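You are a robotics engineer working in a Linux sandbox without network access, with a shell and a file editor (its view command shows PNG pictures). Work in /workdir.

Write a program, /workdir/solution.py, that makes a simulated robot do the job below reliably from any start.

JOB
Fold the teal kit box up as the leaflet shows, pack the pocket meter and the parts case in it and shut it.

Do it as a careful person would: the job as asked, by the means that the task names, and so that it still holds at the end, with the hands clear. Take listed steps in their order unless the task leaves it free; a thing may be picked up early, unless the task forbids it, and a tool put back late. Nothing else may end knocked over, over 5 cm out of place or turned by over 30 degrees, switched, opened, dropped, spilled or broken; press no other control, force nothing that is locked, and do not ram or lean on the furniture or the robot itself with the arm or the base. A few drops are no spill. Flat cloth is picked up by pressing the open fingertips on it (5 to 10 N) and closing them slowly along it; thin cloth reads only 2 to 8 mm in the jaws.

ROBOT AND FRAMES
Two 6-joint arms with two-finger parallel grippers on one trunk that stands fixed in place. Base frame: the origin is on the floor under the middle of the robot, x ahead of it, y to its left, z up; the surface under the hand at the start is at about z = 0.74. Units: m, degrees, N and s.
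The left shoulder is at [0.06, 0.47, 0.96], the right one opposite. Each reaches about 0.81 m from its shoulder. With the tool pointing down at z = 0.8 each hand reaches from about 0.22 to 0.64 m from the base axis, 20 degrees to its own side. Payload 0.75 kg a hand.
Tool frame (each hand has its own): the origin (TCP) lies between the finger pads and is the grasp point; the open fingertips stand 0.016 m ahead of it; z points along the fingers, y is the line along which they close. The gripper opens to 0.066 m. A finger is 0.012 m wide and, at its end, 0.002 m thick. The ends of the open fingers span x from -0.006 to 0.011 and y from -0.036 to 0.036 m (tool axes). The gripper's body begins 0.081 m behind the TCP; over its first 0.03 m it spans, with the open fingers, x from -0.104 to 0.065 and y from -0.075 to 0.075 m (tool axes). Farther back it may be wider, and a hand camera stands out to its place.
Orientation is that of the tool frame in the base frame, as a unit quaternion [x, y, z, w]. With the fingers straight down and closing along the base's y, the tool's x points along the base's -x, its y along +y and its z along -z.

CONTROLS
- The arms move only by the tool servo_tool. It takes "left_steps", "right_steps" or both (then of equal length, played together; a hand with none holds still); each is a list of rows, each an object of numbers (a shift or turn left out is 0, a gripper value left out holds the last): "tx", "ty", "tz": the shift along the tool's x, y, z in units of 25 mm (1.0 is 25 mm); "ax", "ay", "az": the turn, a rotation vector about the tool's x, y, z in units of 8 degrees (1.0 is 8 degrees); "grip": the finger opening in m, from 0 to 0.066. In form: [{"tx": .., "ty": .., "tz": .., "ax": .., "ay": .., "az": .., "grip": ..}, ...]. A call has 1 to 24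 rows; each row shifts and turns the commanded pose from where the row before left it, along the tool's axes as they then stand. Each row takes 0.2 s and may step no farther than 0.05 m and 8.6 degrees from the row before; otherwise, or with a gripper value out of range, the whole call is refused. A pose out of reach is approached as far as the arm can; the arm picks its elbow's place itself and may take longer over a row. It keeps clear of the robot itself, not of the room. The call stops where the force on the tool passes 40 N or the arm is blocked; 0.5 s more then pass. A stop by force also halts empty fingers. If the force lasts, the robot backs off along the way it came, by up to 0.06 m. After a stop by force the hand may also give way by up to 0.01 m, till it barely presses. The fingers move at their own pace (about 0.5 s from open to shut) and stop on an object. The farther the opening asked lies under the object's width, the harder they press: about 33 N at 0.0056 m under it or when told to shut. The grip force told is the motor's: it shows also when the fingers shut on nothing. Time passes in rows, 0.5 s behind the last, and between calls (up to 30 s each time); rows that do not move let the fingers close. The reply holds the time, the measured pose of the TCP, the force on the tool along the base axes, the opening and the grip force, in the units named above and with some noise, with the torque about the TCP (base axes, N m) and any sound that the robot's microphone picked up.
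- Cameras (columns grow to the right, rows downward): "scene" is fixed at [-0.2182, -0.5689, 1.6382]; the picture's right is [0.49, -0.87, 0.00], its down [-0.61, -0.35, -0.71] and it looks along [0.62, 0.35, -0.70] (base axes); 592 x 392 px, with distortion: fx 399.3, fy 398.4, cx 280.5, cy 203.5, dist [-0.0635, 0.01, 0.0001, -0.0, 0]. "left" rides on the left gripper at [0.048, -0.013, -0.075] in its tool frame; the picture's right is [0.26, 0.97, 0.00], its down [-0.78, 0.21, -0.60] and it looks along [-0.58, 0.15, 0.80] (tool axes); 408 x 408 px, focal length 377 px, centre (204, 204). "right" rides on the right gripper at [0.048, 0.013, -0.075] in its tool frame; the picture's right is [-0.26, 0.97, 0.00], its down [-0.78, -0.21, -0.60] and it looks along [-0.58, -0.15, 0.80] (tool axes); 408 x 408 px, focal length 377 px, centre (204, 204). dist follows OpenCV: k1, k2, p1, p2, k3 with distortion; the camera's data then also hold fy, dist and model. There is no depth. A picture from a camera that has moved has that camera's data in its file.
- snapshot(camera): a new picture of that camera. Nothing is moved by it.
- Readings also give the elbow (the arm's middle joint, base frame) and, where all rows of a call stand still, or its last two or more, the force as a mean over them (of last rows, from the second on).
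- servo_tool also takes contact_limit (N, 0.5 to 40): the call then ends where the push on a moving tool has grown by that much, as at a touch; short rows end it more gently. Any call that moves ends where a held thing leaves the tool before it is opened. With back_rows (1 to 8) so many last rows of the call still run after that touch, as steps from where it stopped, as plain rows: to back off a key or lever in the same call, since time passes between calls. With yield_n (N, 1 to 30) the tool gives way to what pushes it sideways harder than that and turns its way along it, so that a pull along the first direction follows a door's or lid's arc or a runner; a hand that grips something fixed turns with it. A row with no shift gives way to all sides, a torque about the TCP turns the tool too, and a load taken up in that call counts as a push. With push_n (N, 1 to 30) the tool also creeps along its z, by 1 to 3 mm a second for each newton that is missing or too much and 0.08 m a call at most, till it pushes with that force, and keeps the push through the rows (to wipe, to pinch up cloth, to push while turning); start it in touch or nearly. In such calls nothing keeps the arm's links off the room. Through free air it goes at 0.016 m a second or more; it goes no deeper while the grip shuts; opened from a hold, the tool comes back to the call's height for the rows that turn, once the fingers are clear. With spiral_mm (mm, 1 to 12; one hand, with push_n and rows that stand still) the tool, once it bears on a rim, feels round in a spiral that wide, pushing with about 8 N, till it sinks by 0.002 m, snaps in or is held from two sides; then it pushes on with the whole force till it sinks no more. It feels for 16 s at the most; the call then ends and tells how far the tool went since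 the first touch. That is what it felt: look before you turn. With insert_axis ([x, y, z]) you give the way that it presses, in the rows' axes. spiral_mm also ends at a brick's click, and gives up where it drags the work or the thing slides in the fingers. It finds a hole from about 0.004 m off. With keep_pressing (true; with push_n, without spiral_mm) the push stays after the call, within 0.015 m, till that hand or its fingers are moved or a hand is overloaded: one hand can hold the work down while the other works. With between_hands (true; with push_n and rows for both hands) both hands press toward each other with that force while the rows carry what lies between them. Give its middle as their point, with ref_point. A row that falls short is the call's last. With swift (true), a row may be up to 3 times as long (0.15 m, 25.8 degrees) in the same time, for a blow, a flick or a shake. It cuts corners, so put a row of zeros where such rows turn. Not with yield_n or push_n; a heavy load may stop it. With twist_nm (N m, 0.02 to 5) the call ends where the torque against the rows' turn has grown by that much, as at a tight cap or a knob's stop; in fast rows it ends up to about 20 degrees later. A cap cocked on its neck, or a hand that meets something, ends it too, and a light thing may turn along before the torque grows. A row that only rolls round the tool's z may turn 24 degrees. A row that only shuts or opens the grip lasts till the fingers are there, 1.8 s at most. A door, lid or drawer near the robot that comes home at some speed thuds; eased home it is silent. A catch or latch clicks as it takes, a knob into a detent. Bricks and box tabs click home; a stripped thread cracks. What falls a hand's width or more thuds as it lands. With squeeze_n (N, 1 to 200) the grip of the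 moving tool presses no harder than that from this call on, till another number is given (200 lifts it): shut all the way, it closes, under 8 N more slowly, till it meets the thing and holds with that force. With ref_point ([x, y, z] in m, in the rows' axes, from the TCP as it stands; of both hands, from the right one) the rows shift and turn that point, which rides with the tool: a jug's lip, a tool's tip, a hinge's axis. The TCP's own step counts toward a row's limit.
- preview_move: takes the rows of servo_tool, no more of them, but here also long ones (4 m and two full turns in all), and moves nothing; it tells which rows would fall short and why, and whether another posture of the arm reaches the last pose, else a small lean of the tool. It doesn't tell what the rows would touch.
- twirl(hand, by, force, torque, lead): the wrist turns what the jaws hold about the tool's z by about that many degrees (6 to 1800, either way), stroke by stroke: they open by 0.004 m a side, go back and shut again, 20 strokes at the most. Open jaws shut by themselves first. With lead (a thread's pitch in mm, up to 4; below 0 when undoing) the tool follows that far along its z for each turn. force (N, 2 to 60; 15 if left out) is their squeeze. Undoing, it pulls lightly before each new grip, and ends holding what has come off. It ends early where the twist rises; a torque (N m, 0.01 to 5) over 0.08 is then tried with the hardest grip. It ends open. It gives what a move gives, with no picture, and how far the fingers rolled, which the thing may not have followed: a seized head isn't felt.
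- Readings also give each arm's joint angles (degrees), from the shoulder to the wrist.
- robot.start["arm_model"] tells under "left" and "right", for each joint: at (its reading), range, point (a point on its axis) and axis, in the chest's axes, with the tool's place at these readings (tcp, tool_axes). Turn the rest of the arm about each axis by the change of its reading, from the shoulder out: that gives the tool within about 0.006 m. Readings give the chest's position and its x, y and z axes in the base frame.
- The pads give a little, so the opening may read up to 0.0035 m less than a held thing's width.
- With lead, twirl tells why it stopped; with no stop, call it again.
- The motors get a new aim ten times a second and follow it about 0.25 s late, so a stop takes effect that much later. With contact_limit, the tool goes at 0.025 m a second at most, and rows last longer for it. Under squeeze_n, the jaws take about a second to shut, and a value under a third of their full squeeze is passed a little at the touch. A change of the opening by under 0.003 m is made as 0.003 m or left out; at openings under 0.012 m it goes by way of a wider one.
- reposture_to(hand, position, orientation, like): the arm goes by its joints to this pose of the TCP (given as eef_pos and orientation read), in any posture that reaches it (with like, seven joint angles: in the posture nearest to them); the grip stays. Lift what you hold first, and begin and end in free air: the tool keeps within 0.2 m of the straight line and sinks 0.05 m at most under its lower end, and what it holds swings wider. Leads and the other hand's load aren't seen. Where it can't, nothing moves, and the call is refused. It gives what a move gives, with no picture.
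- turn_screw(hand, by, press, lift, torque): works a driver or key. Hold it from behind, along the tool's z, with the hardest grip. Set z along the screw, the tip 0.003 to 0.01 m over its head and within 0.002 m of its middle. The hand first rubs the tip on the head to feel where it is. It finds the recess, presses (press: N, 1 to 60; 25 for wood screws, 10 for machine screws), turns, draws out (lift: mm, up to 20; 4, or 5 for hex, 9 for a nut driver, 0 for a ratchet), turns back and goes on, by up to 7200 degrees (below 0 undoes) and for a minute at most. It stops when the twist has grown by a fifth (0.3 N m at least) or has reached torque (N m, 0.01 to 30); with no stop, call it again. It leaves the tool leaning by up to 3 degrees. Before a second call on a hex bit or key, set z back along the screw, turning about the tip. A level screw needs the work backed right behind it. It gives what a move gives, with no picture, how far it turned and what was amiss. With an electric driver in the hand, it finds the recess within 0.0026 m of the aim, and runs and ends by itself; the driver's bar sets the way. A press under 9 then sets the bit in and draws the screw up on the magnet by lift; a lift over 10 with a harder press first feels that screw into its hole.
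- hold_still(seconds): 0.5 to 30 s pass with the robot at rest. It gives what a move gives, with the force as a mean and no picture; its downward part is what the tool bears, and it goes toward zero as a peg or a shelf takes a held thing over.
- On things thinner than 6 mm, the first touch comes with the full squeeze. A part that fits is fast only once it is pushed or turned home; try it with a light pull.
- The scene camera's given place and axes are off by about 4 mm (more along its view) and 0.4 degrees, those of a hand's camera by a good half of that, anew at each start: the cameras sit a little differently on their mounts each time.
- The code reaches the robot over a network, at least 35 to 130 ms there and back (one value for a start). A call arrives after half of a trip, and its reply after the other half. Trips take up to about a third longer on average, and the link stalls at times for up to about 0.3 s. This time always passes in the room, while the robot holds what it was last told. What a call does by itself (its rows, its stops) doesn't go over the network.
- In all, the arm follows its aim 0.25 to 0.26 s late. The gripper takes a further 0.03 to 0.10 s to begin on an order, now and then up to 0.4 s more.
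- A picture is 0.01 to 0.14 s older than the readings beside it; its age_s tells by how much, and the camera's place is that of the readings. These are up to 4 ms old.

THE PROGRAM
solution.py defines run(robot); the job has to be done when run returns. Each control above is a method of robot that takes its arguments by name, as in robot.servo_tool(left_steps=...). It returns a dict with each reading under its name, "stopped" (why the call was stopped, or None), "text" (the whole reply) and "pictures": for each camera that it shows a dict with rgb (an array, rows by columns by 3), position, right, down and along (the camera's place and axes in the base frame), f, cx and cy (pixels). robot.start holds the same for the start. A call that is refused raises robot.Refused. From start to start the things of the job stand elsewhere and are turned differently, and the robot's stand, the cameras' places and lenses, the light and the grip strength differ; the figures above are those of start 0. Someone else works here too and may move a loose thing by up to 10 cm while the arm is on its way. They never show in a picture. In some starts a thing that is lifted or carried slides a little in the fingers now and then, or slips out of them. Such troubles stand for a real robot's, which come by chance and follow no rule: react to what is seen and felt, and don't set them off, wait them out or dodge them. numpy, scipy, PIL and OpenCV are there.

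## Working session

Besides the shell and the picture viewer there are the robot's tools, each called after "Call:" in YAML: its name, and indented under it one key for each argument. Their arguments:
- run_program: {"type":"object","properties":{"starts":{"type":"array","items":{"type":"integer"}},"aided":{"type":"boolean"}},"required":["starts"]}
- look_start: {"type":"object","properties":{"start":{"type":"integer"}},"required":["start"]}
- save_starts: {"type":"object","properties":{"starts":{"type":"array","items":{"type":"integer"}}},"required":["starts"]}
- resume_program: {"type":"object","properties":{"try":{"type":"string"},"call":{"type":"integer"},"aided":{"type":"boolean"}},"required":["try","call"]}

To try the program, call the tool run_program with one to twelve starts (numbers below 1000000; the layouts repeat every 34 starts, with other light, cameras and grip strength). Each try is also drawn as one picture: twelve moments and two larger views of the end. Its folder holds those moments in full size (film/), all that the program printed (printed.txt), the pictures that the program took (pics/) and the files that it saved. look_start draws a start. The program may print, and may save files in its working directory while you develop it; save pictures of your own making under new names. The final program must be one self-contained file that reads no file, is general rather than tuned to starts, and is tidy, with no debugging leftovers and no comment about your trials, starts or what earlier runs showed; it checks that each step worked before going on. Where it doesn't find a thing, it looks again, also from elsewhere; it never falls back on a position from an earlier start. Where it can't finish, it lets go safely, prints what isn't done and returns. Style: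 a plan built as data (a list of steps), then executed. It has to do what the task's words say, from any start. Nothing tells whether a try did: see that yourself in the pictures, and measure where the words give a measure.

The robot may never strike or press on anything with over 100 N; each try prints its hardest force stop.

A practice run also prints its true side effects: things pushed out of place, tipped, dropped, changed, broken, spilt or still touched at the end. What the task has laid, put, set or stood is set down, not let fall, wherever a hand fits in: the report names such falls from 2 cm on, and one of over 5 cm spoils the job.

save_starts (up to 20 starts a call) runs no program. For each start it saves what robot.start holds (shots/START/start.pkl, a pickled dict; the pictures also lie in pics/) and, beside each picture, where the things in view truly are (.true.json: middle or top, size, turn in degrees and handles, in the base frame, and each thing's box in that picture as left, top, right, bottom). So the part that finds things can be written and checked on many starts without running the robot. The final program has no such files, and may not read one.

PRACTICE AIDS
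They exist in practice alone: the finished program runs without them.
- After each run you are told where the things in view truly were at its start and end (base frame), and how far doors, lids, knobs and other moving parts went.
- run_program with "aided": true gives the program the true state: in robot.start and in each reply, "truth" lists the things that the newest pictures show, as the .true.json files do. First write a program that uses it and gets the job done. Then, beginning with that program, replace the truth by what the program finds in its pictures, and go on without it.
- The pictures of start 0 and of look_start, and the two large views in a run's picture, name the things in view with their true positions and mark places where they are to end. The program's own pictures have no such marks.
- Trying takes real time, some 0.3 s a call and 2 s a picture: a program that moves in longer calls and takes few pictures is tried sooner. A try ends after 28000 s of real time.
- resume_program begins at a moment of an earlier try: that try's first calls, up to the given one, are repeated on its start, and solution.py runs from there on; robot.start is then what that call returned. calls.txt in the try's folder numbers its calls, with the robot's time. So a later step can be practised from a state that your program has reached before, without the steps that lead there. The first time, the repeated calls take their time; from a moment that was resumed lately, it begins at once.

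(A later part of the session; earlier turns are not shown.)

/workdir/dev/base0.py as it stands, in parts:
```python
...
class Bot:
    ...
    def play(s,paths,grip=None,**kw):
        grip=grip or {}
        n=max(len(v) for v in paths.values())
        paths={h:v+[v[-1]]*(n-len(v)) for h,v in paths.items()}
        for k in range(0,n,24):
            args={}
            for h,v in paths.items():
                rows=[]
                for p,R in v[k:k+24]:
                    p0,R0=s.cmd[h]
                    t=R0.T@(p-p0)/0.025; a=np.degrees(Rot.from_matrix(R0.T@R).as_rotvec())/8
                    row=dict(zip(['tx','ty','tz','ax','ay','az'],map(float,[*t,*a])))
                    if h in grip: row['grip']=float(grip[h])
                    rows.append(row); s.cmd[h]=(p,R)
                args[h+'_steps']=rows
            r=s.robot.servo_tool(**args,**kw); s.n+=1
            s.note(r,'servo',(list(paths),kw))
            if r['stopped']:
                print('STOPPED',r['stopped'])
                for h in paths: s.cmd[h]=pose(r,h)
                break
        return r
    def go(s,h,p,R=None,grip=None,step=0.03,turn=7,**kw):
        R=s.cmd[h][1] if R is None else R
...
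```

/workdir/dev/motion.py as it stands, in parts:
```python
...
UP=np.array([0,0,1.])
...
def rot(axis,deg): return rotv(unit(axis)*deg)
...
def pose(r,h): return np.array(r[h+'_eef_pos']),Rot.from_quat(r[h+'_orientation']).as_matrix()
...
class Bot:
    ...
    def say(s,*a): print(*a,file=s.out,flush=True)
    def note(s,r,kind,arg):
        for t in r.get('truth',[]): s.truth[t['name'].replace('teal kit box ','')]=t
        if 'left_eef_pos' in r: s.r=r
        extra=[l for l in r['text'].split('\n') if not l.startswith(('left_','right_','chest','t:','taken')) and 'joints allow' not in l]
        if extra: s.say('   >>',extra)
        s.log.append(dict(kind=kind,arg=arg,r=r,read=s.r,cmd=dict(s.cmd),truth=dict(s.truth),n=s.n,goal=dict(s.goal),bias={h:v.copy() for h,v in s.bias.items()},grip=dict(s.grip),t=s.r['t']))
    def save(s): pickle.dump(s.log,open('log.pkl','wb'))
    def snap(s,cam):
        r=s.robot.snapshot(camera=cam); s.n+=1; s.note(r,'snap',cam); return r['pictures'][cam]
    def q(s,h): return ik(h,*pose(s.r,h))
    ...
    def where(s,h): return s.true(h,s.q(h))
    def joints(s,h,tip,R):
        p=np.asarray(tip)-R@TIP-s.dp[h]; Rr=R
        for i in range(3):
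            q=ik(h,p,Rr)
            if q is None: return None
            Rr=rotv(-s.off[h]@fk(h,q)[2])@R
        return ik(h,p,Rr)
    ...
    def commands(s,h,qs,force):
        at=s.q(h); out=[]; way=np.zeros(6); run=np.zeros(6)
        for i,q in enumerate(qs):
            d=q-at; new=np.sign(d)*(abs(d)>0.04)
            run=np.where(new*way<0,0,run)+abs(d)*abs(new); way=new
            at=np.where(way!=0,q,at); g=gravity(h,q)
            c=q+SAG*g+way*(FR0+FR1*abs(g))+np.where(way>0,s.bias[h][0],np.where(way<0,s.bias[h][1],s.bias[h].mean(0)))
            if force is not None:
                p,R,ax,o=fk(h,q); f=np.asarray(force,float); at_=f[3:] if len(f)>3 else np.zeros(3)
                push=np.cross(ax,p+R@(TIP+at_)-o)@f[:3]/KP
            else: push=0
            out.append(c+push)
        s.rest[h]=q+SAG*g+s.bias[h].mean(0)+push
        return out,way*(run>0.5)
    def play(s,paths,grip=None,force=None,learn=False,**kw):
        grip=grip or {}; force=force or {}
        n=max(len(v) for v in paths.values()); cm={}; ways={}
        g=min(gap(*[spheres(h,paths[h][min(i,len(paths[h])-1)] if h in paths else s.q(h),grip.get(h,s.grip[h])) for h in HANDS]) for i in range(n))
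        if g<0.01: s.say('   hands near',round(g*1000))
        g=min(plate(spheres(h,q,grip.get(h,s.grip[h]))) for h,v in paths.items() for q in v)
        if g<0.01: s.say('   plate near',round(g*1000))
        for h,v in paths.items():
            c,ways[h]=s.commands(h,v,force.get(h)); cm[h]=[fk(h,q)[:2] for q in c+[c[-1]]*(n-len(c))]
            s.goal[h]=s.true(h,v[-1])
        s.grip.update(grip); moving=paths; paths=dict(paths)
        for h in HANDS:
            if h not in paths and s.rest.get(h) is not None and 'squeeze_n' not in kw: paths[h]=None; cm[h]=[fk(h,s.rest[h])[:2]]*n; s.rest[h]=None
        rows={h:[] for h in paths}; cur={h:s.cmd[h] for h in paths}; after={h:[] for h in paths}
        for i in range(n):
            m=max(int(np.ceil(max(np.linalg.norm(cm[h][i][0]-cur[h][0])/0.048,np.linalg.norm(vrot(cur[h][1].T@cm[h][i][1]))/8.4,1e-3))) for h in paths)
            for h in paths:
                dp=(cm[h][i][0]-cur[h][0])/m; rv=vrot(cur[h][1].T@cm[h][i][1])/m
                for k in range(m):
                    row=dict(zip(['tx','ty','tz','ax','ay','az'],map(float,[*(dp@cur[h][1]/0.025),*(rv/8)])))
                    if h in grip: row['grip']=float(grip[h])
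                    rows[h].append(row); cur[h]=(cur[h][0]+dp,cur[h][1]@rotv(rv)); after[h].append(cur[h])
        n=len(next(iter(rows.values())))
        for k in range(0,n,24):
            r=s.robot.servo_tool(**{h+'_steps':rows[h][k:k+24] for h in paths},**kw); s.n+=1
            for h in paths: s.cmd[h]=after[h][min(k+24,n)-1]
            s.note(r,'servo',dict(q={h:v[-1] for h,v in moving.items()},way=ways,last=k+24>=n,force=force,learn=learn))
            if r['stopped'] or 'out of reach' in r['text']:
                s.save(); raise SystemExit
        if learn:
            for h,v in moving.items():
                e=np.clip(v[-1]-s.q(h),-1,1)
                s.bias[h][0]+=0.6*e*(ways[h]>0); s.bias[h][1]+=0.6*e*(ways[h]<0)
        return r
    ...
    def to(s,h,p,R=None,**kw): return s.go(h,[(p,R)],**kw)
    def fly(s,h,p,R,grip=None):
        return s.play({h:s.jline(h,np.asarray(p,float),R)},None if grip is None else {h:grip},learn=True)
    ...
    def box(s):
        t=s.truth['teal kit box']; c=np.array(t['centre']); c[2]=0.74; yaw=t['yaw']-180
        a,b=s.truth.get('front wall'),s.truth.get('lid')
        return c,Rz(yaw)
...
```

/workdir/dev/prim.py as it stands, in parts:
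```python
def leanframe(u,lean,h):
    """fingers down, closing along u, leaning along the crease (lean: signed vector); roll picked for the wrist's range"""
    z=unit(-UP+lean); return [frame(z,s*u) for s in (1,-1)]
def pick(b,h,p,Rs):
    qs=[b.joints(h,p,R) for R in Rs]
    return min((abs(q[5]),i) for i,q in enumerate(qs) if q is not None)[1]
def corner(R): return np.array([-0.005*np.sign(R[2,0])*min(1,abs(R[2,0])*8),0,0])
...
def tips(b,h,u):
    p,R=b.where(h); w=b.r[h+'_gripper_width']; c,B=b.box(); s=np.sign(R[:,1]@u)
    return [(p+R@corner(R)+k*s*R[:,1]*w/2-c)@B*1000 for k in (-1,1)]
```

```bash
cd /workdir; cat dev/prim.py; cat dev/exp.py; cat dev/kp.py; cat o res mont
```

```text
def leanframe(u,lean,h):
    """fingers down, closing along u, leaning along the crease (lean: signed vector); roll picked for the wrist's range"""
    z=unit(-UP+lean); return [frame(z,s*u) for s in (1,-1)]
def pick(b,h,p,Rs):
    qs=[b.joints(h,p,R) for R in Rs]
    return min((abs(q[5]),i) for i,q in enumerate(qs) if q is not None)[1]
def corner(R): return np.array([-0.005*np.sign(R[2,0])*min(1,abs(R[2,0])*8),0,0])
def span(L,th,phi,d):
    th,phi=np.radians([th,phi]); return (d+L*np.cos(th)+1.5*np.sin(th))*np.cos(phi)+(L*np.sin(th)-1.5*np.cos(th)-1.5)*np.sin(phi)
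def pry(b,h,H,u,L,lean,rock=30,press=14,sq=9,assist=4,approach=True,name=None):
    ax=np.cross(u,UP); d=min(15,61.5-L)
    Rs=leanframe(u,lean,h); R0=Rs[pick(b,h,H,Rs)]; cn=corner(R0); P=H-u*d/1000+UP*0.003
    def at(phi,w,dz=0):
        R=rot(ax,phi)@R0
        return P+UP*dz/1000+rot(ax,phi)@u*w/2000-R@cn,R
    def show(t):
        i,o=tips(b,h,u); w=b.r[h+'_gripper_width']*1000; phi=np.degrees(np.arcsin((o[2]-i[2])/w))
        b.say('#%d'%b.n,h,t,'inner',i.round(1),'outer',o.round(1),'phi %.1f'%phi,'w %.1f'%w,b.r[h+'_grip_force'],b.r[h+'_contact_force'],b.truth['teal kit box']['centre'],b.truth.get(name,{}).get('now')); return phi
    w0=min(66,L+d+6); pt=cn-R0.T@u*(L+d)/2000; F=[0,0,-press,*pt]; G=[*(-u*assist-UP*press),*pt]
    if approach: b.fly(h,*at(-4,w0,70),grip=w0/1000)
    b.to(h,*at(-4,w0,7),step=0.015,grip=w0/1000,learn=True); show('near')
    b.to(h,*at(-4,w0,1),step=0.004,force=[0,0,-4]); show('down')
    phi=-3.3
    for i in range(4):
        b.to(h,*at(phi,w0),force=F); got=show('level')
        if got>-2.6: break
        phi+=min(1,-2.2-got)
    b.to(h,*at(phi,L+d),grip=(L+2)/1000,force=G,squeeze_n=sq); show('close')
    b.go(h,[at(p,span(L,(p+3)*1.2,p,d-2)) for p in np.linspace(4,rock,4)],force=G,turn=9); show('rock'); b.say('    ',b.q(h).round())
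    b.to(h,*at(rock,L+d,6),grip=w0/1000)
    b.to(h,*at(rock/2,w0,25),grip=w0/1000); show('let go')
def sweep(b,h,H,u,L,lean,th0,top,ramp=12,w=0.05,approach=False):
    ax=np.cross(u,UP); Rs=[rot(ax,-ramp)@R for R in leanframe(u,lean,h)]; R=Rs[pick(b,h,H,Rs)]
    o=-rot(ax,-ramp)@u*w/2-R@corner(R); down=rot(ax,-ramp)@-UP
    def arc(a):
        e=rot(ax,a)@u; n=rot(ax,a)@-UP; E=H+UP*0.0015+e*L/1000+n*0.0015
        p=E+down*0.012 if a<90-ramp else E-e*0.009
        p[2]=max(p[2],H[2]+0.002); return p+o
    out=H+u*(L+7)/1000+o
    (b.fly if approach else b.to)(h,out+UP*0.03,R,grip=w)
    b.to(h,out+UP*0.002,step=0.007); b.show(h,'beside')
    for part in np.array_split(np.linspace(th0,top,int((top-th0)/7)+2),5):
        b.go(h,[(arc(a),None) for a in part],step=0.012,force=rot(ax,part.mean()+15)@UP*3); b.show(h,'swept %d'%part[-1])
    return arc
def hold(b,h,p,R,f=8,grip=0):
    b.fly(h,p+UP*0.07,R,grip=grip); b.to(h,p+UP*0.012-R@corner(R),learn=True); b.to(h,p+UP*0.002-R@corner(R),force=[0,0,-f],step=0.005); b.show(h,'hold')
def lift(b,h,dz=0.08,back=0):
    p,R=b.goal[h]; b.to(h,p+UP*0.01,step=0.005); b.to(h,p+UP*dz-R[:,2]*back)
def tips(b,h,u):
    p,R=b.where(h); w=b.r[h+'_gripper_width']; c,B=b.box(); s=np.sign(R[:,1]@u)
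    return [(p+R@corner(R)+k*s*R[:,1]*w/2-c)@B*1000 for k in (-1,1)]
def body(b):
    def axes():
        c,B=b.box(); return (lambda x,y,z=0:c+B@np.array([x,y,z])/1000),B[:,0],B[:,1]
    W,X,Y=axes()
    pry(b,'right',W(82,-235),X,40.9,-Y*0.3,rock=33,name='left lid wing')
    W,X,Y=axes()
    hold(b,'left',W(-10,-170),tool(-70,57,0))
    W,X,Y=axes()
    arc=sweep(b,'right',W(82,-225),X,40.9,Y*0.5,12,150,approach=True)
    for a in (165,180,190):
        b.to('right',arc(a),step=0.004,force=[0,0,-5]); b.show('right','flat %d'%a)
    b.snap('right')
    b.go('right',[(arc(a),None) for a in range(170,50,-10)]); b.show('right','back')
    b.snap('right')
import pickle,glob,numpy as np
exec(open('dev/motion.py').read())
D={h:[] for h in HANDS}
for f in sorted(glob.glob('runs/0[012]*_start0/log.pkl')):
    if int(f[5:8])<9: continue
    for e in pickle.load(open(f,'rb')):
        if e['kind']!='servo' or e['r']['stopped'] or 'out of reach' in e['r']['text']: continue
        r=e['r']
        for h in HANDS:
            q=ik(h,*pose(r,h)); c=ik(h,*e['cmd'][h])
            if c is None or abs(q[4])<20: continue
            p,R,ax,o=fk(h,q); tau=np.cross(ax,p-o)@np.array(r[h+'_contact_force'])+ax@np.array(r[h+'_torque'])
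            D[h].append(np.r_[c-q,tau,gravity(h,q),q])
import matplotlib; matplotlib.use('Agg'); import matplotlib.pyplot as plt
fig,A=plt.subplots(2,6,figsize=(18,7))
for k,h in enumerate(HANDS):
    a=np.array(D[h]); print(h,len(a))
    for j in range(6):
        M=np.c_[a[:,j],a[:,12+j],np.ones(len(a))]; x=np.linalg.lstsq(M,-a[:,6+j],rcond=None)[0]
        print(j,x,'res',np.std(M@x+a[:,6+j]).round(3),'sag',(-x[1]/x[0]).round(2))
        A[k,j].plot(a[:,j]-SAG[j]*a[:,12+j],-a[:,6+j],'.'); A[k,j].grid()
plt.tight_layout(); plt.savefig('view/a.png',dpi=70)
#!/bin/bash
d=$(ls -d /workdir/runs/*_start* | sort | tail -1); n=$(basename $d | cut -d_ -f1)
for x in /workdir/runs/${n}_*; do echo "== $x"; cat $x/out.txt; done
#!/usr/bin/env python3
import sys,pickle,glob
d=glob.glob(f'/workdir/runs/{sys.argv[1]}*')[0]
log=pickle.load(open(d+'/log.pkl','rb'))
e=[e for e in log if e['n']==int(sys.argv[2])][-1]
pickle.dump({k:v for k,v in e.items() if k not in('r','read')},open('/workdir/dev/resume.pkl','wb')); print(d,e['t'],e['kind'])
#!/usr/bin/env python3
# mont [run] pattern... : tile pictures of a run into view/a.png
import sys,glob,os,cv2,numpy as np
args=sys.argv[1:]; scale=1.0; cols=3
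while args and args[0].startswith('-'):
    if args[0]=='-s': scale=float(args[1])
    if args[0]=='-c': cols=int(args[1])
    args=args[2:]
d=sorted(glob.glob('/workdir/runs/*_start*'))[-1]
if args and '_start' in args[0]: d='/workdir/runs/'+args[0]; args=args[1:]
fs=[f for a in (args or ['pics/*.png']) for f in sorted(glob.glob(d+'/'+a))]
ims=[]
for f in fs:
    im=cv2.resize(cv2.imread(f),None,fx=scale,fy=scale,interpolation=cv2.INTER_CUBIC if scale>1 else cv2.INTER_AREA); cv2.putText(im,os.path.basename(f)[:-4],(4,14),0,0.45,(0,255,255),1); ims.append(im)
H=max(i.shape[0] for i in ims); W=max(i.shape[1] for i in ims); cols=min(cols,len(ims)); rows=-(-len(ims)//cols)
o=np.zeros((H*rows,W*cols,3),np.uint8)
for k,i in enumerate(ims): o[k//cols*H:k//cols*H+i.shape[0],k%cols*W:k%cols*W+i.shape[1]]=i
cv2.imwrite('/workdir/view/a.png',o); print(len(ims),o.shape)
```

```bash
cd /workdir; sed -i '/matplotlib/d; /plt\./d; /A\[k,j\]/d' dev/kp.py; python3 dev/kp.py; ls start0 start0/pics; ls shots/0
```

```text
left 140
0 [2.5232 0.     0.1534] res 0.482 sag -0.0
1 [ 2.4145  3.0831 -0.3735] res 1.354 sag -1.28
2 [  5.976  -13.517    5.9115] res 1.109 sag 2.26
3 [0.4488 5.9082 0.0663] res 0.284 sag -13.16
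4 [ 0.6164 18.7229 -1.0326] res 1.478 sag -30.38
5 [0.0653 7.0172 0.0039] res 0.067 sag -107.4
right 157
0 [ 1.7531  0.     -0.0269] res 0.724 sag -0.0
1 [ 2.253   7.5947 -3.165 ] res 2.173 sag -3.37
2 [6.3714 1.5116 0.6587] res 1.363 sag -0.24
3 [ 0.7513 14.7064  0.0359] res 0.494 sag -19.57
4 [  0.2005 -26.7408  -0.2697] res 1.644 sag 133.38
5 [  0.0794 -14.6439   0.0042] res 0.078 sag 184.36
start0:
pics

start0/pics:
000_left.json
000_left.png
000_right.json
000_right.png
000_scene.json
000_scene.png
pics
start.pkl
```

View /workdir/start0/pics/000_scene.png

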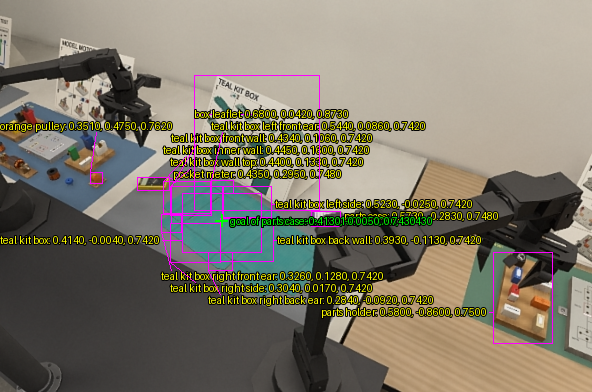

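```bash
cd /workdir; python3 - <<'E'
s=open('dev/motion.py').read()
s=s.replace("grip=grip or {}; force=force or {}\n","grip=grip or {}; force=force or {}\n        grips={h:np.broadcast_to(g,len(paths[h])) if h in paths else [g] for h,g in grip.items()}; grip={h:float(g[-1]) for h,g in grips.items()}\n")
s=s.replace("if h in grip: row['grip']=float(grip[h])","if h in grip: row['grip']=float(grips[h][min(i,len(grips[h])-1)])")
s=s.replace("f=np.asarray(force,float); at_","f=np.asarray(force,float); f=f[i] if f.ndim>1 else f; at_")
open('dev/motion.py','w').write(s)
E
cat >> dev/prim.py <<'E'
def pry2(b,h,H,u,L,lean,rock=35,press=18,assist=4,name=None,n=9):
    ax=np.cross(u,UP); d=min(13,61.5-L)
    Rs=leanframe(u,lean,h); R0=Rs[pick(b,h,H,Rs)]; cn=corner(R0)
    def at(phi,w,dz=0,out=0):
        R=rot(ax,phi)@R0; P=H+u*(L+out-w)/1000+UP*0.003
        return P+UP*dz/1000+rot(ax,phi)@u*w/2000-R@cn,R
    def show(t):
        i,o=tips(b,h,u); w=b.r[h+'_gripper_width']*1000; phi=np.degrees(np.arcsin((o[2]-i[2])/w))
        b.say('#%d'%b.n,h,t,'inner',i.round(1),'outer',o.round(1),'phi %.1f'%phi,'w %.1f'%w,b.r[h+'_grip_force'],b.r[h+'_contact_force'],b.truth['teal kit box']['centre'],b.truth.get(name,{}).get('now')); return phi
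    w0=min(66,L+d+5); pt=cn-R0.T@u*(L+d)/2000; F=[0,0,-press,*pt]; G=[*(-u*assist-UP*press),*pt]
    b.fly(h,*at(-4,w0,70,5),grip=w0/1000)
    b.to(h,*at(-4,w0,7,5),step=0.015,grip=w0/1000,learn=True); show('near')
    b.to(h,*at(-4,w0,1,5),step=0.004,force=[0,0,-4]); show('down')
    phi=-3.3
    for i in range(4):
        b.to(h,*at(phi,w0,0,5),force=F); got=show('level')
        if got>-2.6: break
        phi+=min(1,-2.2-got)
    b.to(h,*at(phi,L+d-3),grip=(L+d-4)/1000,force=G); show('close')
    ps=np.linspace(phi,rock,n+1)[1:]; ws=np.interp(ps,[phi,20],[L+d-6,L-3])
    b.play({h:[b.joints(h,*at(p,max(w+1,L))) for p,w in zip(ps,ws)]},{h:ws/1000},{h:G}); show('rock'); b.say('    ',b.q(h).round())
    b.to(h,*at(rock,L+3,3),grip=(L+8)/1000)
    b.to(h,*at(rock/2,w0,30,5),grip=w0/1000); show('let go')
    b.to(h,*at(0,w0,80,5)); show('up')
E
cat > dev/exp.py <<'E'
def body(b):
    def axes():
        b.snap('scene'); c,B=b.box(); return (lambda x,y,z=0:c+B@np.array([x,y,z])/1000),B[:,0],B[:,1]
    W,X,Y=axes()
    pry2(b,'right',W(82,-235),X,40.9,-Y*0.3,name='left lid wing')
    W,X,Y=axes()
    pry2(b,'right',W(-82,-235),-X,40.9,-Y*0.3,name='right lid wing')
    W,X,Y=axes()
    pry2(b,'right',W(0,-298.7),-Y,40.4,0*X,name='lid flap')
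    W,X,Y=axes()
    pry2(b,'left',W(86.5,30),X,48.9,Y*0.45,name='left side')
    W,X,Y=axes()
    pry2(b,'left',W(-86.5,30),-X,48.9,Y*0.45,name='right side')
    W,X,Y=axes()
    pry2(b,'left',W(0,142.4),Y,46.7,0*X,name='inner wall')
    W,X,Y=axes(); b.show('left')
E
cat dev/motion.py dev/prim.py dev/exp.py > solution.py; ./res 009_start0 4
```

```text
/workdir/runs/009_start0 3.8 snap
```

Call:
resume_program:
  try: "009_start0"
  call: 4
  aided: true

```text
start 0: the program ran to its end; ended at 25 s after 17 calls; force stops 1, the hardest at 40 N; side effects: kit box lid is still touched; picture: runs/023_start0/film.png
truly, at the start (base frame, m): teal kit box middle [0.414, -0.004, 0.742], turned 169.0 degrees; pocket meter middle [0.435, 0.295, 0.748], turned 27.0 degrees; teal kit box inside top [0.413, -0.005, 0.743], turned 169.0 degrees; parts case middle [0.573, -0.283, 0.748], turned -154.0 degrees; teal kit box right front ear middle [0.326, 0.128, 0.742], turned to 0.0 degrees (shut 90.0, open 0.0); teal kit box wall top middle [0.44, 0.133, 0.742], turned to 0.0 degrees (shut 90.0, open 0.0); teal kit box inner wall middle [0.445, 0.16, 0.742], turned to 0.0 degrees (shut 90.0, open 0.0); teal kit box front wall middle [0.434, 0.106, 0.742], turned to 0.0 degrees (shut 90.0, open 0.0); teal kit box right side middle [0.304, 0.017, 0.742], turned to -0.0 degrees (shut 90.0, open 0.0); teal kit box left front ear middle [0.544, 0.086, 0.742], turned to 0.0 degrees (shut 90.0, open 0.0); teal kit box right back ear middle [0.284, -0.092, 0.742], turned to -0.0 degrees (shut 90.0, open 0.0); teal kit box left side middle [0.523, -0.025, 0.742], turned to -0.0 degrees (shut 90.0, open 0.0); parts holder middle [0.58, -0.86, 0.75],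 turned -90.0 degrees; teal kit box back wall middle [0.393, -0.113, 0.742], turned to -0.1 degrees (shut 90.0, open 0.0); orange pulley middle [0.351, 0.475, 0.762], turned 180.0 degrees; box leaflet middle [0.68, 0.042, 0.873], turned -101.0 degrees
truly, at the end (base frame, m): teal kit box middle [0.414, -0.002, 0.742], turned 166.0 degrees; pocket meter middle [0.435, 0.295, 0.748], turned 27.0 degrees; teal kit box inside top [0.413, -0.003, 0.743], turned 166.0 degrees; parts case middle [0.573, -0.283, 0.748], turned -154.0 degrees; teal kit box right lid wing middle [0.263, -0.192, 0.742], turned to 0.2 degrees (shut 90.0, open 0.0); teal kit box lid middle [0.362, -0.213, 0.741], turned to 0.1 degrees (shut 90.0, open 0.0); teal kit box right back ear middle [0.28, -0.083, 0.742], turned to 0.0 degrees (shut 90.0, open 0.0); teal kit box lid flap middle [0.338, -0.311, 0.742], turned to 0.4 degrees (shut 90.0, open 0.0); teal kit box back wall middle [0.387, -0.11, 0.742], turned to -0.1 degrees (shut 90.0, open 0.0); teal kit box left lid wing middle [0.459, -0.24, 0.743], turned to 4.2 degrees (shut 90.0, open 0.0); teal kit box right front ear middle [0.333, 0.134, 0.742], turned to 0.0 degrees (shut 90.0, open 0.0); teal kit box right side middle [0.306, 0.025, 0.742], turned to 0.0 degrees (shut 90.0, open 0.0); teal kit box front wall middle [0.44, 0.107, 0.742], turned to 0.0 degrees (shut 90.0, open 0.0); teal kit box wall top middle [0.447, 0.134, 0.742], turned to 0.0 degrees (shut 90.0, open 0.0); teal kit box inner wall middle [0.454, 0.16, 0.742], turned to -0.0 degrees (shut 90.0, open 0.0); teal kit box left side middle [0.522, -0.028, 0.742], turned to 0.1 degrees (shut 90.0, open 0.0)
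truly, parts that move: teal kit box right front ear turns from 90 (shut) to 0 (open) degrees: 0 at the start, 0 to 0 on the way, 0 at the end; teal kit box wall top turns from 90 (shut) to 0 (open) degrees: 0 at the start, 0 to 0 on the way, 0 at the end; teal kit box inner wall turns from 90 (shut) to 0 (open) degrees: 0 at the start, 0 to 0 on the way, -0 at the end; teal kit box front wall turns from 90 (shut) to 0 (open) degrees: 0 at the start, 0 to 0 on the way, 0 at the end; teal kit box right side turns from 90 (shut) to 0 (open) degrees: -0 at the start, -0 to -0 on the way, 0 at the end; teal kit box left front ear turns from 90 (shut) to 0 (open) degrees: 0 at the start, 0 to 0 on the way, 0 at the end; teal kit box right back ear turns from 90 (shut) to 0 (open) degrees: -0 at the start, -0 to -0 on the way, 0 at the end; teal kit box left side turns from 90 (shut) to 0 (open) degrees: -0 at the start, -0 to 0.1 on the way, 0.1 at the end
```

```bash
cd /workdir; ./o
```

```text
== /workdir/runs/023_start0
#7 right near inner [  70.2 -235.9   10.7] outer [ 129.  -235.9    6.8] phi -3.8 w 58.9 0.0 [-3.0, -1.7, 4.6] [0.414, -0.004, 0.742] 0.0
#8 right down inner [  70.  -235.     6.3] outer [ 128.4 -235.4    2.6] phi -3.7 w 58.5 0.1 [-4.5, -2.0, 14.0] [0.414, -0.004, 0.742] 0.0
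#9 right level inner [  71.2 -234.1    5. ] outer [ 128.8 -235.3    2.2] phi -2.8 w 57.7 0.1 [4.6, 2.2, 34.2] [0.414, -0.004, 0.742] 0.0
#10 right level inner [  70.9 -234.     4.7] outer [ 130.1 -234.2    2.3] phi -2.3 w 59.3 1.4 [2.7, -1.2, 22.1] [0.414, -0.004, 0.742] 0.2
#11 right close inner [  72.5 -234.5    5. ] outer [ 123.6 -234.9    2.7] phi -2.6 w 51.1 2.4 [-6.5, -15.3, 25.3] [0.415, -0.002, 0.742] 0.1
#12 right rock inner [  83.  -234.     6.8] outer [ 112.4 -236.    25.8] phi 32.7 w 35.1 0.1 [10.8, 3.5, 23.2] [0.416, 0.005, 0.742] 4.2
     [ 44.  38. 103. -51.  48.   9.]
#14 right let go inner [  81.8 -232.8   33. ] outer [ 137.9 -229.9   50.9] phi 17.7 w 58.9 0.1 [-12.9, -9.4, 2.5] [0.414, -0.002, 0.742] 4.2
#15 right up inner [  81.6 -233.3   81.9] outer [ 140.4 -230.3   82.3] phi 0.3 w 58.9 0.0 [-15.7, -10.1, 0.7] [0.414, -0.002, 0.742] 4.2
#18 right near inner [ -68.5 -237.2    8.9] outer [-127.3 -237.1    4.8] phi -4.0 w 58.9 0.1 [-4.7, -5.8, 5.9] [0.414, -0.002, 0.742] 0.0
   plate near 8
#19 right down inner [ -68.5 -234.9    6. ] outer [-127.3 -235.     1.9] phi -4.0 w 58.9 0.0 [-4.0, -4.9, 16.3] [0.414, -0.002, 0.742] 0.0
   plate near 9
#20 right level inner [ -69.2 -234.7    4.5] outer [-127.2 -235.     1.9] phi -2.6 w 58.1 0.0 [-2.7, -13.3, 28.4] [0.414, -0.002, 0.742] 0.0
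   >> ['stops so far: 1, the hardest at 40 N', 'stopped in row 1 (right hand): the force on the tool passed its limit at 40 N (the readings are from after the stop); the commanded pose is now the measured one']
```

```bash
cd /workdir; python3 - <<'E'
s=open('dev/motion.py').read()
s=s.replace("""            if r['stopped'] or 'out of reach' in r['text']:
                s.save(); raise SystemExit
""","""            if r['stopped']:
                for h in paths: s.cmd[h]=pose(r,h); s.goal[h]=s.where(h)
                return r
            if 'out of reach' in r['text']:
                s.save(); raise SystemExit
""")
open('dev/motion.py','w').write(s)
s=open('dev/prim.py').read()
s=s.replace("press=18,assist=4,name=None,n=9):","press=13,assist=3,name=None,n=7,sq=12):")
s=s.replace("grip=(L+d-4)/1000,force=G); show('close')","grip=(L+d-9)/1000,force=G,squeeze_n=sq); show('close')")
s=s.replace("[L+d-6,L-3])","[L+d-12,L-11])").replace("max(w+1,L)","max(w+8,L)")
open('dev/prim.py','w').write(s)
E
cat dev/motion.py dev/prim.py dev/exp.py > solution.py
```

```text
(no output)
```

Call:
resume_program:
  try: "009_start0"
  call: 4
  aided: true

```text
start 0: the program crashed; ended at 47 s after 33 calls; force stops 1, the hardest at 47 N; side effects: none; picture: runs/024_start0/film.png
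truly, at the start (base frame, m): teal kit box middle [0.414, -0.004, 0.742], turned 169.0 degrees; pocket meter middle [0.435, 0.295, 0.748], turned 27.0 degrees; teal kit box inside top [0.413, -0.005, 0.743], turned 169.0 degrees; parts case middle [0.573, -0.283, 0.748], turned -154.0 degrees; teal kit box right front ear middle [0.326, 0.128, 0.742], turned to 0.0 degrees (shut 90.0, open 0.0); teal kit box wall top middle [0.44, 0.133, 0.742], turned to 0.0 degrees (shut 90.0, open 0.0); teal kit box inner wall middle [0.445, 0.16, 0.742], turned to 0.0 degrees (shut 90.0, open 0.0); teal kit box front wall middle [0.434, 0.106, 0.742], turned to 0.0 degrees (shut 90.0, open 0.0); teal kit box right side middle [0.304, 0.017, 0.742], turned to -0.0 degrees (shut 90.0, open 0.0); teal kit box left front ear middle [0.544, 0.086, 0.742], turned to 0.0 degrees (shut 90.0, open 0.0); teal kit box right back ear middle [0.284, -0.092, 0.742], turned to -0.0 degrees (shut 90.0, open 0.0); teal kit box left side middle [0.523, -0.025, 0.742], turned to -0.0 degrees (shut 90.0, open 0.0); parts holder middle [0.58, -0.86, 0.75], turned -90.0 degrees; teal kit box back wall middle [0.393, -0.113, 0.742], turned to -0.1 degrees (shut 90.0, open 0.0); orange pulley middle [0.351, 0.475, 0.762], turned 180.0 degrees; box leaflet middle [0.68, 0.042, 0.873], turned -101.0 degrees
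truly, at the end (base frame, m): teal kit box middle [0.422, -0.002, 0.742], turned 168.0 degrees; pocket meter middle [0.435, 0.295, 0.748], turned 27.0 degrees; teal kit box inside top [0.421, -0.004, 0.743], turned 168.0 degrees; parts case middle [0.573, -0.283, 0.748], turned -154.0 degrees; teal kit box lid flap middle [0.358, -0.314, 0.748], turned to 17.9 degrees (shut 90.0, open 0.0); teal kit box lid middle [0.378, -0.215, 0.741], turned to 0.0 degrees (shut 90.0, open 0.0); teal kit box left lid wing middle [0.476, -0.239, 0.742], turned to 0.7 degrees (shut 90.0, open 0.0); teal kit box right lid wing middle [0.278, -0.198, 0.742], turned to 1.4 degrees (shut 90.0, open 0.0); teal kit box right front ear middle [0.336, 0.13, 0.742], turned to 0.0 degrees (shut 90.0, open 0.0); teal kit box back wall middle [0.399, -0.111, 0.742], turned to -0.0 degrees (shut 90.0, open 0.0); teal kit box right side middle [0.313, 0.02, 0.742], turned to 0.1 degrees (shut 90.0, open 0.0); teal kit box left back ear middle [0.508, -0.133, 0.742], turned to 0.1 degrees (shut 90.0, open 0.0); teal kit box right back ear middle [0.291, -0.088, 0.742], turned to 0.0 degrees (shut 90.0, open 0.0); teal kit box front wall middle [0.444, 0.107, 0.742], turned to 0.0 degrees (shut 90.0, open 0.0); teal kit box wall top middle [0.45, 0.134, 0.742], turned to 0.0 degrees (shut 90.0, open 0.0); teal kit box inner wall middle [0.455, 0.161, 0.742], turned to -0.0 degrees (shut 90.0, open 0.0)
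truly, parts that move: teal kit box right front ear turns from 90 (shut) to 0 (open) degrees: 0 at the start, 0 to 0 on the way, 0 at the end; teal kit box wall top turns from 90 (shut) to 0 (open) degrees: 0 at the start, 0 to 0 on the way, 0 at the end; teal kit box inner wall turns from 90 (shut) to 0 (open) degrees: 0 at the start, 0 to 0 on the way, -0 at the end; teal kit box front wall turns from 90 (shut) to 0 (open) degrees: 0 at the start, 0 to 0 on the way, 0 at the end; teal kit box right side turns from 90 (shut) to 0 (open) degrees: -0 at the start, -0 to 0.1 on the way, 0.1 at the end; teal kit box left front ear turns from 90 (shut) to 0 (open) degrees: 0 at the start, 0 to 0 on the way, 0 at the end; teal kit box right back ear turns from 90 (shut) to 0 (open) degrees: -0 at the start, -0 to -0 on the way, 0 at the end; teal kit box left side turns from 90 (shut) to 0 (open) degrees: -0 at the start, -0 to -0 on the way, 0 at the end
Traceback (most recent call last):
  File "solution.py", line 189, in run
    try: body(b)
         ~~~~^^^
  File "solution.py", line 277, in body
    pry2(b,'left',W(86.5,30),X,48.9,Y*0.45,name='left side')
    ~~~~^^^^^^^^^^^^^^^^^^^^^^^^^^^^^^^^^^^^^^^^^^^^^^^^^^^^
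  File "solution.py", line 245, in pry2
    Rs=leanframe(u,lean,h); R0=Rs[pick(b,h,H,Rs)]; cn=corner(R0)
                                  ~~~~^^^^^^^^^^
  File "solution.py", line 197, in pick
    return min((abs(q[5]),i) for i,q in enumerate(qs) if q is not None)[1]
           ~~~^^^^^^^^^^^^^^^^^^^^^^^^^^^^^^^^^^^^^^^^^^^^^^^^^^^^^^^^^
ValueError: min() iterable argument is empty
```

```bash
cd /workdir; ./o | cut -c1-230
```

```text
== /workdir/runs/024_start0
#7 right near inner [  71.  -235.1   10.9] outer [ 129.8 -235.     7.2] phi -3.6 w 58.9 0.0 [0.2, 0.5, 4.4] [0.414, -0.004, 0.742] 0.0
#8 right down inner [  69.9 -234.6    6.3] outer [ 128.3 -234.9    2.6] phi -3.7 w 58.5 0.1 [-15.3, -9.1, 14.1] [0.414, -0.004, 0.742] 0.0
#9 right level inner [  70.9 -233.6    5. ] outer [ 128.6 -234.9    2.3] phi -2.7 w 57.7 0.1 [8.2, 4.8, 26.7] [0.414, -0.004, 0.742] 0.1
#10 right level inner [  71.7 -233.3    4.8] outer [ 130.5 -234.2    2.3] phi -2.4 w 58.9 0.0 [12.6, 6.0, 16.0] [0.413, -0.004, 0.742] 0.1
#11 right close inner [  72.2 -233.7    5.1] outer [ 124.7 -234.2    2.7] phi -2.7 w 52.6 7.2 [4.6, -4.6, 22.3] [0.414, -0.004, 0.742] 0.2
#12 right rock inner [  73.8 -233.2    6.8] outer [  99.2 -235.    23.3] phi 33.0 w 30.4 0.0 [2.5, 2.5, 21.6] [0.416, -0.002, 0.742] 0.4
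     [ 45.  38. 103. -52.  48.   9.]
#14 right let go inner [  69.1 -232.9   32. ] outer [ 125.6 -232.8   49.9] phi 17.6 w 59.3 0.1 [-13.0, -9.7, 2.5] [0.414, -0.006, 0.742] 0.7
#15 right up inner [  68.6 -233.1   82.1] outer [ 127.9 -233.4   82.3] phi 0.1 w 59.3 0.1 [-16.7, -10.0, 0.6] [0.414, -0.006, 0.742] 0.7
#18 right near inner [ -68.7 -235.3   10.4] outer [-127.9 -235.5    6.3] phi -4.0 w 59.3 0.0 [-1.6, -0.7, 5.9] [0.414, -0.006, 0.742] 0.0
#19 right down inner [ -69.3 -235.9    5.9] outer [-128.4 -236.3    2. ] phi -3.8 w 59.3 0.3 [0.1, -0.4, 19.6] [0.414, -0.006, 0.742] 0.0
#20 right level inner [ -69.6 -235.8    4.7] outer [-128.5 -236.5    2.1] phi -2.6 w 58.9 0.1 [-6.1, -12.8, 29.8] [0.414, -0.006, 0.742] 0.0
#21 right close inner [ -71.9 -235.9    4.5] outer [-126.8 -236.8    1.9] phi -2.7 w 55.0 9.0 [-15.5, -12.8, 31.7] [0.413, -0.005, 0.742] 0.1
#22 right rock inner [ -74.5 -234.7    5.9] outer [ -98.  -235.2   20.6] phi 32.0 w 27.7 0.0 [-11.8, -6.9, 24.4] [0.414, -0.005, 0.742] 1.7
     [ 40.  42.  95.  11.  78. -53.]
   >> ['stops so far: 1, the hardest at 47 N', 'stopped in row 1 (right hand): the force on the tool passed its limit at 47 N (the readings are from after the stop); the commanded pose is now the measured one']
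   >> ['stops so far: 1, the hardest at 47 N']
#24 right let go inner [ -68.9 -235.1   38.2] outer [-125.4 -235.5   54.8] phi 16.4 w 58.9 0.0 [11.2, 11.2, -5.7] [0.418, -0.003, 0.742] 1.4
   >> ['stops so far: 1, the hardest at 47 N']
#25 right up inner [ -69.6 -236.    87.4] outer [-128.5 -236.2   86.3] phi -1.0 w 58.9 0.0 [9.2, 13.0, -4.3] [0.418, -0.003, 0.742] 1.4
   >> ['stops so far: 1, the hardest at 47 N']
   >> ['stops so far: 1, the hardest at 47 N']
#28 right near inner [   3.5 -283.8   14.4] outer [   3.7 -342.5   10. ] phi -4.3 w 58.9 0.2 [3.1, 2.1, 5.9] [0.418, -0.003, 0.742] 0.3
   >> ['stops so far: 1, the hardest at 47 N']
#29 right down inner [  -0.  -285.3    5.3] outer [   0.2 -344.     1. ] phi -4.2 w 58.9 0.0 [-5.7, -2.9, 12.8] [0.418, -0.003, 0.742] 0.3
   >> ['stops so far: 1, the hardest at 47 N']
#30 right level inner [  -0.2 -285.5    4.3] outer [   0.  -344.3    0.9] phi -3.3 w 58.9 0.1 [-11.9, -6.4, 20.2] [0.418, -0.003, 0.742] 0.3
   >> ['stops so far: 1, the hardest at 47 N']
#31 right level inner [   0.2 -285.4    3.6] outer [   0.4 -344.2    1. ] phi -2.5 w 58.9 0.0 [-12.2, -6.9, 17.8] [0.418, -0.003, 0.742] 0.3
   >> ['stops so far: 1, the hardest at 47 N']
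#32 right close inner [  -1.8 -285.     3.5] outer [  -1.8 -337.6    1.1] phi -2.7 w 52.6 9.9 [-10.9, -10.3, 13.9] [0.42, -0.003, 0.742] 0.1
   >> ['stops so far: 1, the hardest at 47 N']
#33 right rock inner [   5.2 -286.     7.3] outer [   5.4 -327.4   33. ] phi 31.8 w 48.8 9.1 [-12.6, -17.3, 31.8] [0.422, -0.002, 0.742] 45.1
     [ 41.  37. 101. -23.  70.  62.]
   >> ['stops so far: 1, the hardest at 47 N']
   >> ['stops so far: 1, the hardest at 47 N']
#35 right let go inner [   2.4 -286.9   34.4] outer [   3.1 -342.3   51.8] phi 17.5 w 58.1 0.1 [11.6, 10.1, -6.3] [0.422, -0.002, 0.742] 17.9
   >> ['stops so far: 1, the hardest at 47 N']
#36 right up inner [   1.5 -287.1   83.9] outer [   2.7 -345.2   83.8] phi -0.1 w 58.1 0.0 [12.9, 7.5, -4.1] [0.422, -0.002, 0.742] 17.9
```

```bash
cd /workdir; sed -i "s/and 'joints allow' not in l/and 'joints allow' not in l and 'stops so far' not in l/" dev/motion.py
cat >> dev/prim.py <<'E'
def pry3(b,h,H,u,L,lean,rock=35,press=12,assist=2,name=None,n=7,sq=11,mid=-2.7):
    ax=np.cross(u,UP); d=min(13,61.5-L)
    Rs=leanframe(u,lean,h); R0=Rs[pick(b,h,H,Rs)]; cn=corner(R0)
    def at(phi,w,dz=0,out=0):
        R=rot(ax,phi)@R0; P=H+u*(L+out-w)/1000+UP*0.003
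        return P+UP*dz/1000+rot(ax,phi)@u*w/2000-R@cn,R
    def show(t):
        i,o=tips(b,h,u); w=b.r[h+'_gripper_width']*1000; phi=np.degrees(np.arcsin((o[2]-i[2])/w))
        b.say('#%d'%b.n,h,t,'inner',i.round(1),'outer',o.round(1),'phi %.1f'%phi,'w %.1f'%w,b.r[h+'_grip_force'],b.r[h+'_contact_force'],b.truth['teal kit box']['centre'],b.truth.get(name,{}).get('now')); return phi
    w0=min(66,L+d+5); pt=cn-R0.T@u*(L+d)/2000; F=[0,0,-press,*cn]; G=[*(-u*assist-UP*press),*pt]
    b.fly(h,*at(mid,w0,70,5),grip=w0/1000)
    b.to(h,*at(mid,w0,7,5),step=0.015,grip=w0/1000,learn=True)
    b.to(h,*at(mid,w0,0,5),step=0.004,force=F); show('down')
    b.to(h,*at(mid,L+d-2),grip=(L+d-5)/1000,force=F,squeeze_n=sq); show('close')
    ps=np.linspace(0,rock,n); ws=np.interp(ps,[0,15],[L+d-9,L-3])
    b.play({h:[b.joints(h,*at(p,L+d-2-p/10)) for p in ps]},{h:ws/1000},{h:G}); show('rock'); b.say('    ',b.q(h).round())
    b.to(h,*at(rock,L+d,8),grip=(L+d+4)/1000)
    b.to(h,*at(rock/2,w0,30,5),grip=w0/1000)
    b.to(h,*at(0,w0,80,5)); show('up')
E
cat > dev/exp.py <<'E'
def body(b):
    def axes():
        b.snap('scene'); c,B=b.box(); return (lambda x,y,z=0:c+B@np.array([x,y,z])/1000),B[:,0],B[:,1]
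    W,X,Y=axes()
    pry3(b,'right',W(82,-235),X,40.9,-Y*0,name='left lid wing')
    W,X,Y=axes()
    pry3(b,'right',W(-82,-235),-X,40.9,-Y*0,name='right lid wing')
    W,X,Y=axes()
    pry3(b,'right',W(0,-298.7),-Y,40.4,0*X,name='lid flap')
    W,X,Y=axes()
    pry3(b,'left',W(0,142.4),Y,46.7,0*X,name='inner wall')
    W,X,Y=axes()
    pry3(b,'left',W(-86.5,30),-X,48.9,Y*0,name='right side')
    W,X,Y=axes()
    pry3(b,'left',W(86.5,50),X,48.9,Y*0.65,name='left side')
    W,X,Y=axes(); b.show('left')
E
cat dev/motion.py dev/prim.py dev/exp.py > solution.py
```

```text
(no output)
```

Call:
resume_program:
  try: "009_start0"
  call: 4
  aided: true

```text
start 0: the program crashed; ended at 70 s after 46 calls; force stops 2, the hardest at 45 N; side effects: none; picture: runs/025_start0/film.png
truly, at the start (base frame, m): teal kit box middle [0.414, -0.004, 0.742], turned 169.0 degrees; pocket meter middle [0.435, 0.295, 0.748], turned 27.0 degrees; teal kit box inside top [0.413, -0.005, 0.743], turned 169.0 degrees; parts case middle [0.573, -0.283, 0.748], turned -154.0 degrees; teal kit box right front ear middle [0.326, 0.128, 0.742], turned to 0.0 degrees (shut 90.0, open 0.0); teal kit box wall top middle [0.44, 0.133, 0.742], turned to 0.0 degrees (shut 90.0, open 0.0); teal kit box inner wall middle [0.445, 0.16, 0.742], turned to 0.0 degrees (shut 90.0, open 0.0); teal kit box front wall middle [0.434, 0.106, 0.742], turned to 0.0 degrees (shut 90.0, open 0.0); teal kit box right side middle [0.304, 0.017, 0.742], turned to -0.0 degrees (shut 90.0, open 0.0); teal kit box left front ear middle [0.544, 0.086, 0.742], turned to 0.0 degrees (shut 90.0, open 0.0); teal kit box right back ear middle [0.284, -0.092, 0.742], turned to -0.0 degrees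 (shut 90.0, open 0.0); teal kit box left side middle [0.523, -0.025, 0.742], turned to -0.0 degrees (shut 90.0, open 0.0); parts holder middle [0.58, -0.86, 0.75], turned -90.0 degrees; teal kit box back wall middle [0.393, -0.113, 0.742], turned to -0.1 degrees (shut 90.0, open 0.0); orange pulley middle [0.351, 0.475, 0.762], turned 180.0 degrees; box leaflet middle [0.68, 0.042, 0.873], turned -101.0 degrees
truly, at the end (base frame, m): teal kit box middle [0.431, -0.002, 0.742], turned 169.0 degrees; pocket meter middle [0.435, 0.295, 0.748], turned 27.0 degrees; teal kit box inside top [0.431, -0.004, 0.743], turned 169.0 degrees; parts case middle [0.573, -0.283, 0.748], turned -154.0 degrees; teal kit box lid flap middle [0.372, -0.314, 0.747], turned to 16.7 degrees (shut 90.0, open 0.0); teal kit box right side middle [0.322, 0.019, 0.742], turned to 0.3 degrees (shut 90.0, open 0.0); teal kit box right front ear middle [0.344, 0.129, 0.742], turned to 0.3 degrees (shut 90.0, open 0.0); teal kit box lid middle [0.391, -0.215, 0.741], turned to 0.0 degrees (shut 90.0, open 0.0); teal kit box right lid wing middle [0.292, -0.2, 0.747], turned to 16.7 degrees (shut 90.0, open 0.0); teal kit box right back ear middle [0.302, -0.09, 0.742], turned to 0.5 degrees (shut 90.0, open 0.0); teal kit box front wall middle [0.452, 0.107, 0.742], turned to 0.2 degrees (shut 90.0, open 0.0); teal kit box left lid wing middle [0.489, -0.238, 0.742], turned to 0.6 degrees (shut 90.0, open 0.0); teal kit box wall top middle [0.458, 0.135, 0.742], turned to 2.2 degrees (shut 90.0, open 0.0); teal kit box inner wall middle [0.463, 0.161, 0.745], turned to 5.4 degrees (shut 90.0, open 0.0); teal kit box back wall middle [0.411, -0.111, 0.741], turned to -0.0 degrees (shut 90.0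, open 0.0); teal kit box left side middle [0.541, -0.023, 0.742], turned to 0.1 degrees (shut 90.0, open 0.0)
truly, parts that move: teal kit box right front ear turns from 90 (shut) to 0 (open) degrees: 0 at the start, 0 to 0.3 on the way, 0.3 at the end; teal kit box wall top turns from 90 (shut) to 0 (open) degrees: 0 at the start, 0 to 17.2 on the way, 2.2 at the end; teal kit box inner wall turns from 90 (shut) to 0 (open) degrees: 0 at the start, -0.1 to 24 on the way, 5.4 at the end; teal kit box front wall turns from 90 (shut) to 0 (open) degrees: 0 at the start, -0.2 to 0.2 on the way, 0.2 at the end; teal kit box right side turns from 90 (shut) to 0 (open) degrees: -0 at the start, -0 to 0.3 on the way, 0.3 at the end; teal kit box left front ear turns from 90 (shut) to 0 (open) degrees: 0 at the start, 0 to 0.1 on the way, 0.1 at the end; teal kit box right back ear turns from 90 (shut) to 0 (open) degrees: -0 at the start, -0 to 0.5 on the way, 0.5 at the end; teal kit box left side turns from 90 (shut) to 0 (open) degrees: -0 at the start, -0 to 0.1 on the way, 0.1 at the end
Traceback (most recent call last):
  File "solution.py", line 189, in run
    try: body(b)
         ~~~~^^^
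  File "solution.py", line 300, in body
    pry3(b,'left',W(86.5,50),X,48.9,Y*0.65,name='left side')
    ~~~~^^^^^^^^^^^^^^^^^^^^^^^^^^^^^^^^^^^^^^^^^^^^^^^^^^^^
  File "solution.py", line 269, in pry3
    Rs=leanframe(u,lean,h); R0=Rs[pick(b,h,H,Rs)]; cn=corner(R0)
                                  ~~~~^^^^^^^^^^
  File "solution.py", line 197, in pick
    return min((abs(q[5]),i) for i,q in enumerate(qs) if q is not None)[1]
           ~~~^^^^^^^^^^^^^^^^^^^^^^^^^^^^^^^^^^^^^^^^^^^^^^^^^^^^^^^^^
ValueError: min() iterable argument is empty
```

```bash
cd /workdir; ./o | cut -c1-230
```

```text
== /workdir/runs/025_start0
#8 right down inner [  68.3 -236.7    3.8] outer [ 126.3 -236.5    0.8] phi -3.0 w 58.1 0.1 [-5.7, -2.1, 21.3] [0.414, -0.004, 0.742] 0.0
#9 right close inner [  69.4 -236.5    3.6] outer [ 121.7 -236.4    1.1] phi -2.8 w 52.3 10.3 [11.3, 3.6, 14.2] [0.415, -0.004, 0.742] 0.2
#10 right rock inner [  72.  -237.4    6.1] outer [ 102.5 -238.8   26.6] phi 33.9 w 36.7 0.1 [2.1, -2.1, 21.3] [0.417, -0.003, 0.742] 0.2
     [ 40.  31. 116. -70.  28.  22.]
#13 right up inner [  75.4 -236.1   82. ] outer [ 133.1 -234.8   82.2] phi 0.2 w 57.7 0.0 [-16.0, -7.4, 0.6] [0.413, -0.002, 0.742] 0.5
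#17 right down inner [ -70.3 -237.4    3.3] outer [-127.6 -237.     0.7] phi -2.6 w 57.3 0.0 [-1.5, -1.4, 20.2] [0.413, -0.002, 0.742] 0.3
#18 right close inner [ -70.5 -236.9    3.1] outer [-120.3 -236.7    0.7] phi -2.8 w 49.9 4.7 [-7.0, -9.8, 19.9] [0.412, -0.002, 0.742] 0.3
#19 right rock inner [ -74.8 -235.8    5.3] outer [-113.2 -235.6   30.6] phi 33.4 w 46.0 8.9 [-19.7, -6.3, 25.0] [0.412, 0.0, 0.742] 44.1
     [ 35.  36. 105.  24.  67. -61.]
   >> ['stopped in row 1 (right hand): the force on the tool passed its limit at 41 N (the readings are from after the stop); the commanded pose is now the measured one']
#22 right up inner [ -74.  -234.9   88.1] outer [-133.3 -233.9   87. ] phi -1.1 w 59.3 0.0 [9.9, 11.6, -3.7] [0.416, 0.0, 0.742] 16.7
#26 right down inner [  -3.6 -287.1    3.9] outer [  -3.3 -345.6    1.4] phi -2.5 w 58.5 0.1 [-2.1, -3.6, 24.3] [0.417, 0.0, 0.742] 0.4
#27 right close inner [  -3.4 -288.     3.6] outer [  -3.1 -338.2    1.2] phi -2.7 w 50.3 7.4 [-11.5, -6.2, 22.3] [0.417, 0.0, 0.742] 0.5
#28 right rock inner [  -2.4 -287.9    7.4] outer [  -2.7 -327.4   32.5] phi 32.5 w 46.8 9.1 [-12.2, -16.9, 28.0] [0.421, 0.001, 0.742] 44.2
     [ 41.  38. 101. -23.  71.  62.]
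   >> ['stopped in row 1 (right hand): the force on the tool passed its limit at 45 N (the readings are from after the stop); the commanded pose is now the measured one']
#31 right up inner [  -3.8 -288.    89.2] outer [  -4.  -346.5   87.8] phi -1.4 w 58.5 0.1 [12.7, 8.2, -3.8] [0.422, 0.003, 0.742] 16.7
#35 left down inner [ -3.  130.7   2.8] outer [ -3.3 196.6   0.1] phi -2.3 w 65.9 0.0 [1.6, 0.2, 24.1] [0.422, 0.003, 0.742] 0.0
#36 left close inner [ -2.8 130.8   2.8] outer [ -3.1 188.8   0.3] phi -2.5 w 58.1 9.0 [-17.1, 15.1, 19.0] [0.424, 0.005, 0.742] -0.1
#37 left rock inner [ -0.4 129.7   7.3] outer [ -1.  175.   36.3] phi 32.6 w 53.8 7.9 [-9.4, 22.2, 22.5] [0.425, 0.003, 0.742] 24.0
     [-50.  61.  51.  28.  90. -49.]
#40 left up inner [ -1.4 131.   86.9] outer [ -1.3 195.   87. ] phi 0.1 w 64.0 0.0 [15.8, -13.3, -3.5] [0.424, 0.001, 0.742] 5.3
#44 left down inner [-78.3  31.    2.9] outer [-143.3   30.7    0.5] phi -2.1 w 65.1 0.0 [-10.0, 15.2, 19.8] [0.425, 0.001, 0.741] 0.1
#45 left close inner [-78.1  31.3   2.9] outer [-134.2   30.8    0.5] phi -2.4 w 56.2 2.5 [-6.9, 10.3, 16.5] [0.425, 0.0, 0.741] 0.1
#46 left rock inner [-80.4  33.1   0.2] outer [-118.2   33.4   24.4] phi 32.7 w 44.9 0.1 [-17.6, 15.9, 11.5] [0.427, -0.001, 0.741] 0.1
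     [-50.  69.  35. -17. 101.  48.]
#49 left up inner [-81.7  30.4  84.2] outer [-146.8   30.7   84.5] phi 0.3 w 65.1 0.0 [11.5, -17.0, -3.3] [0.431, -0.002, 0.742] 0.3
```

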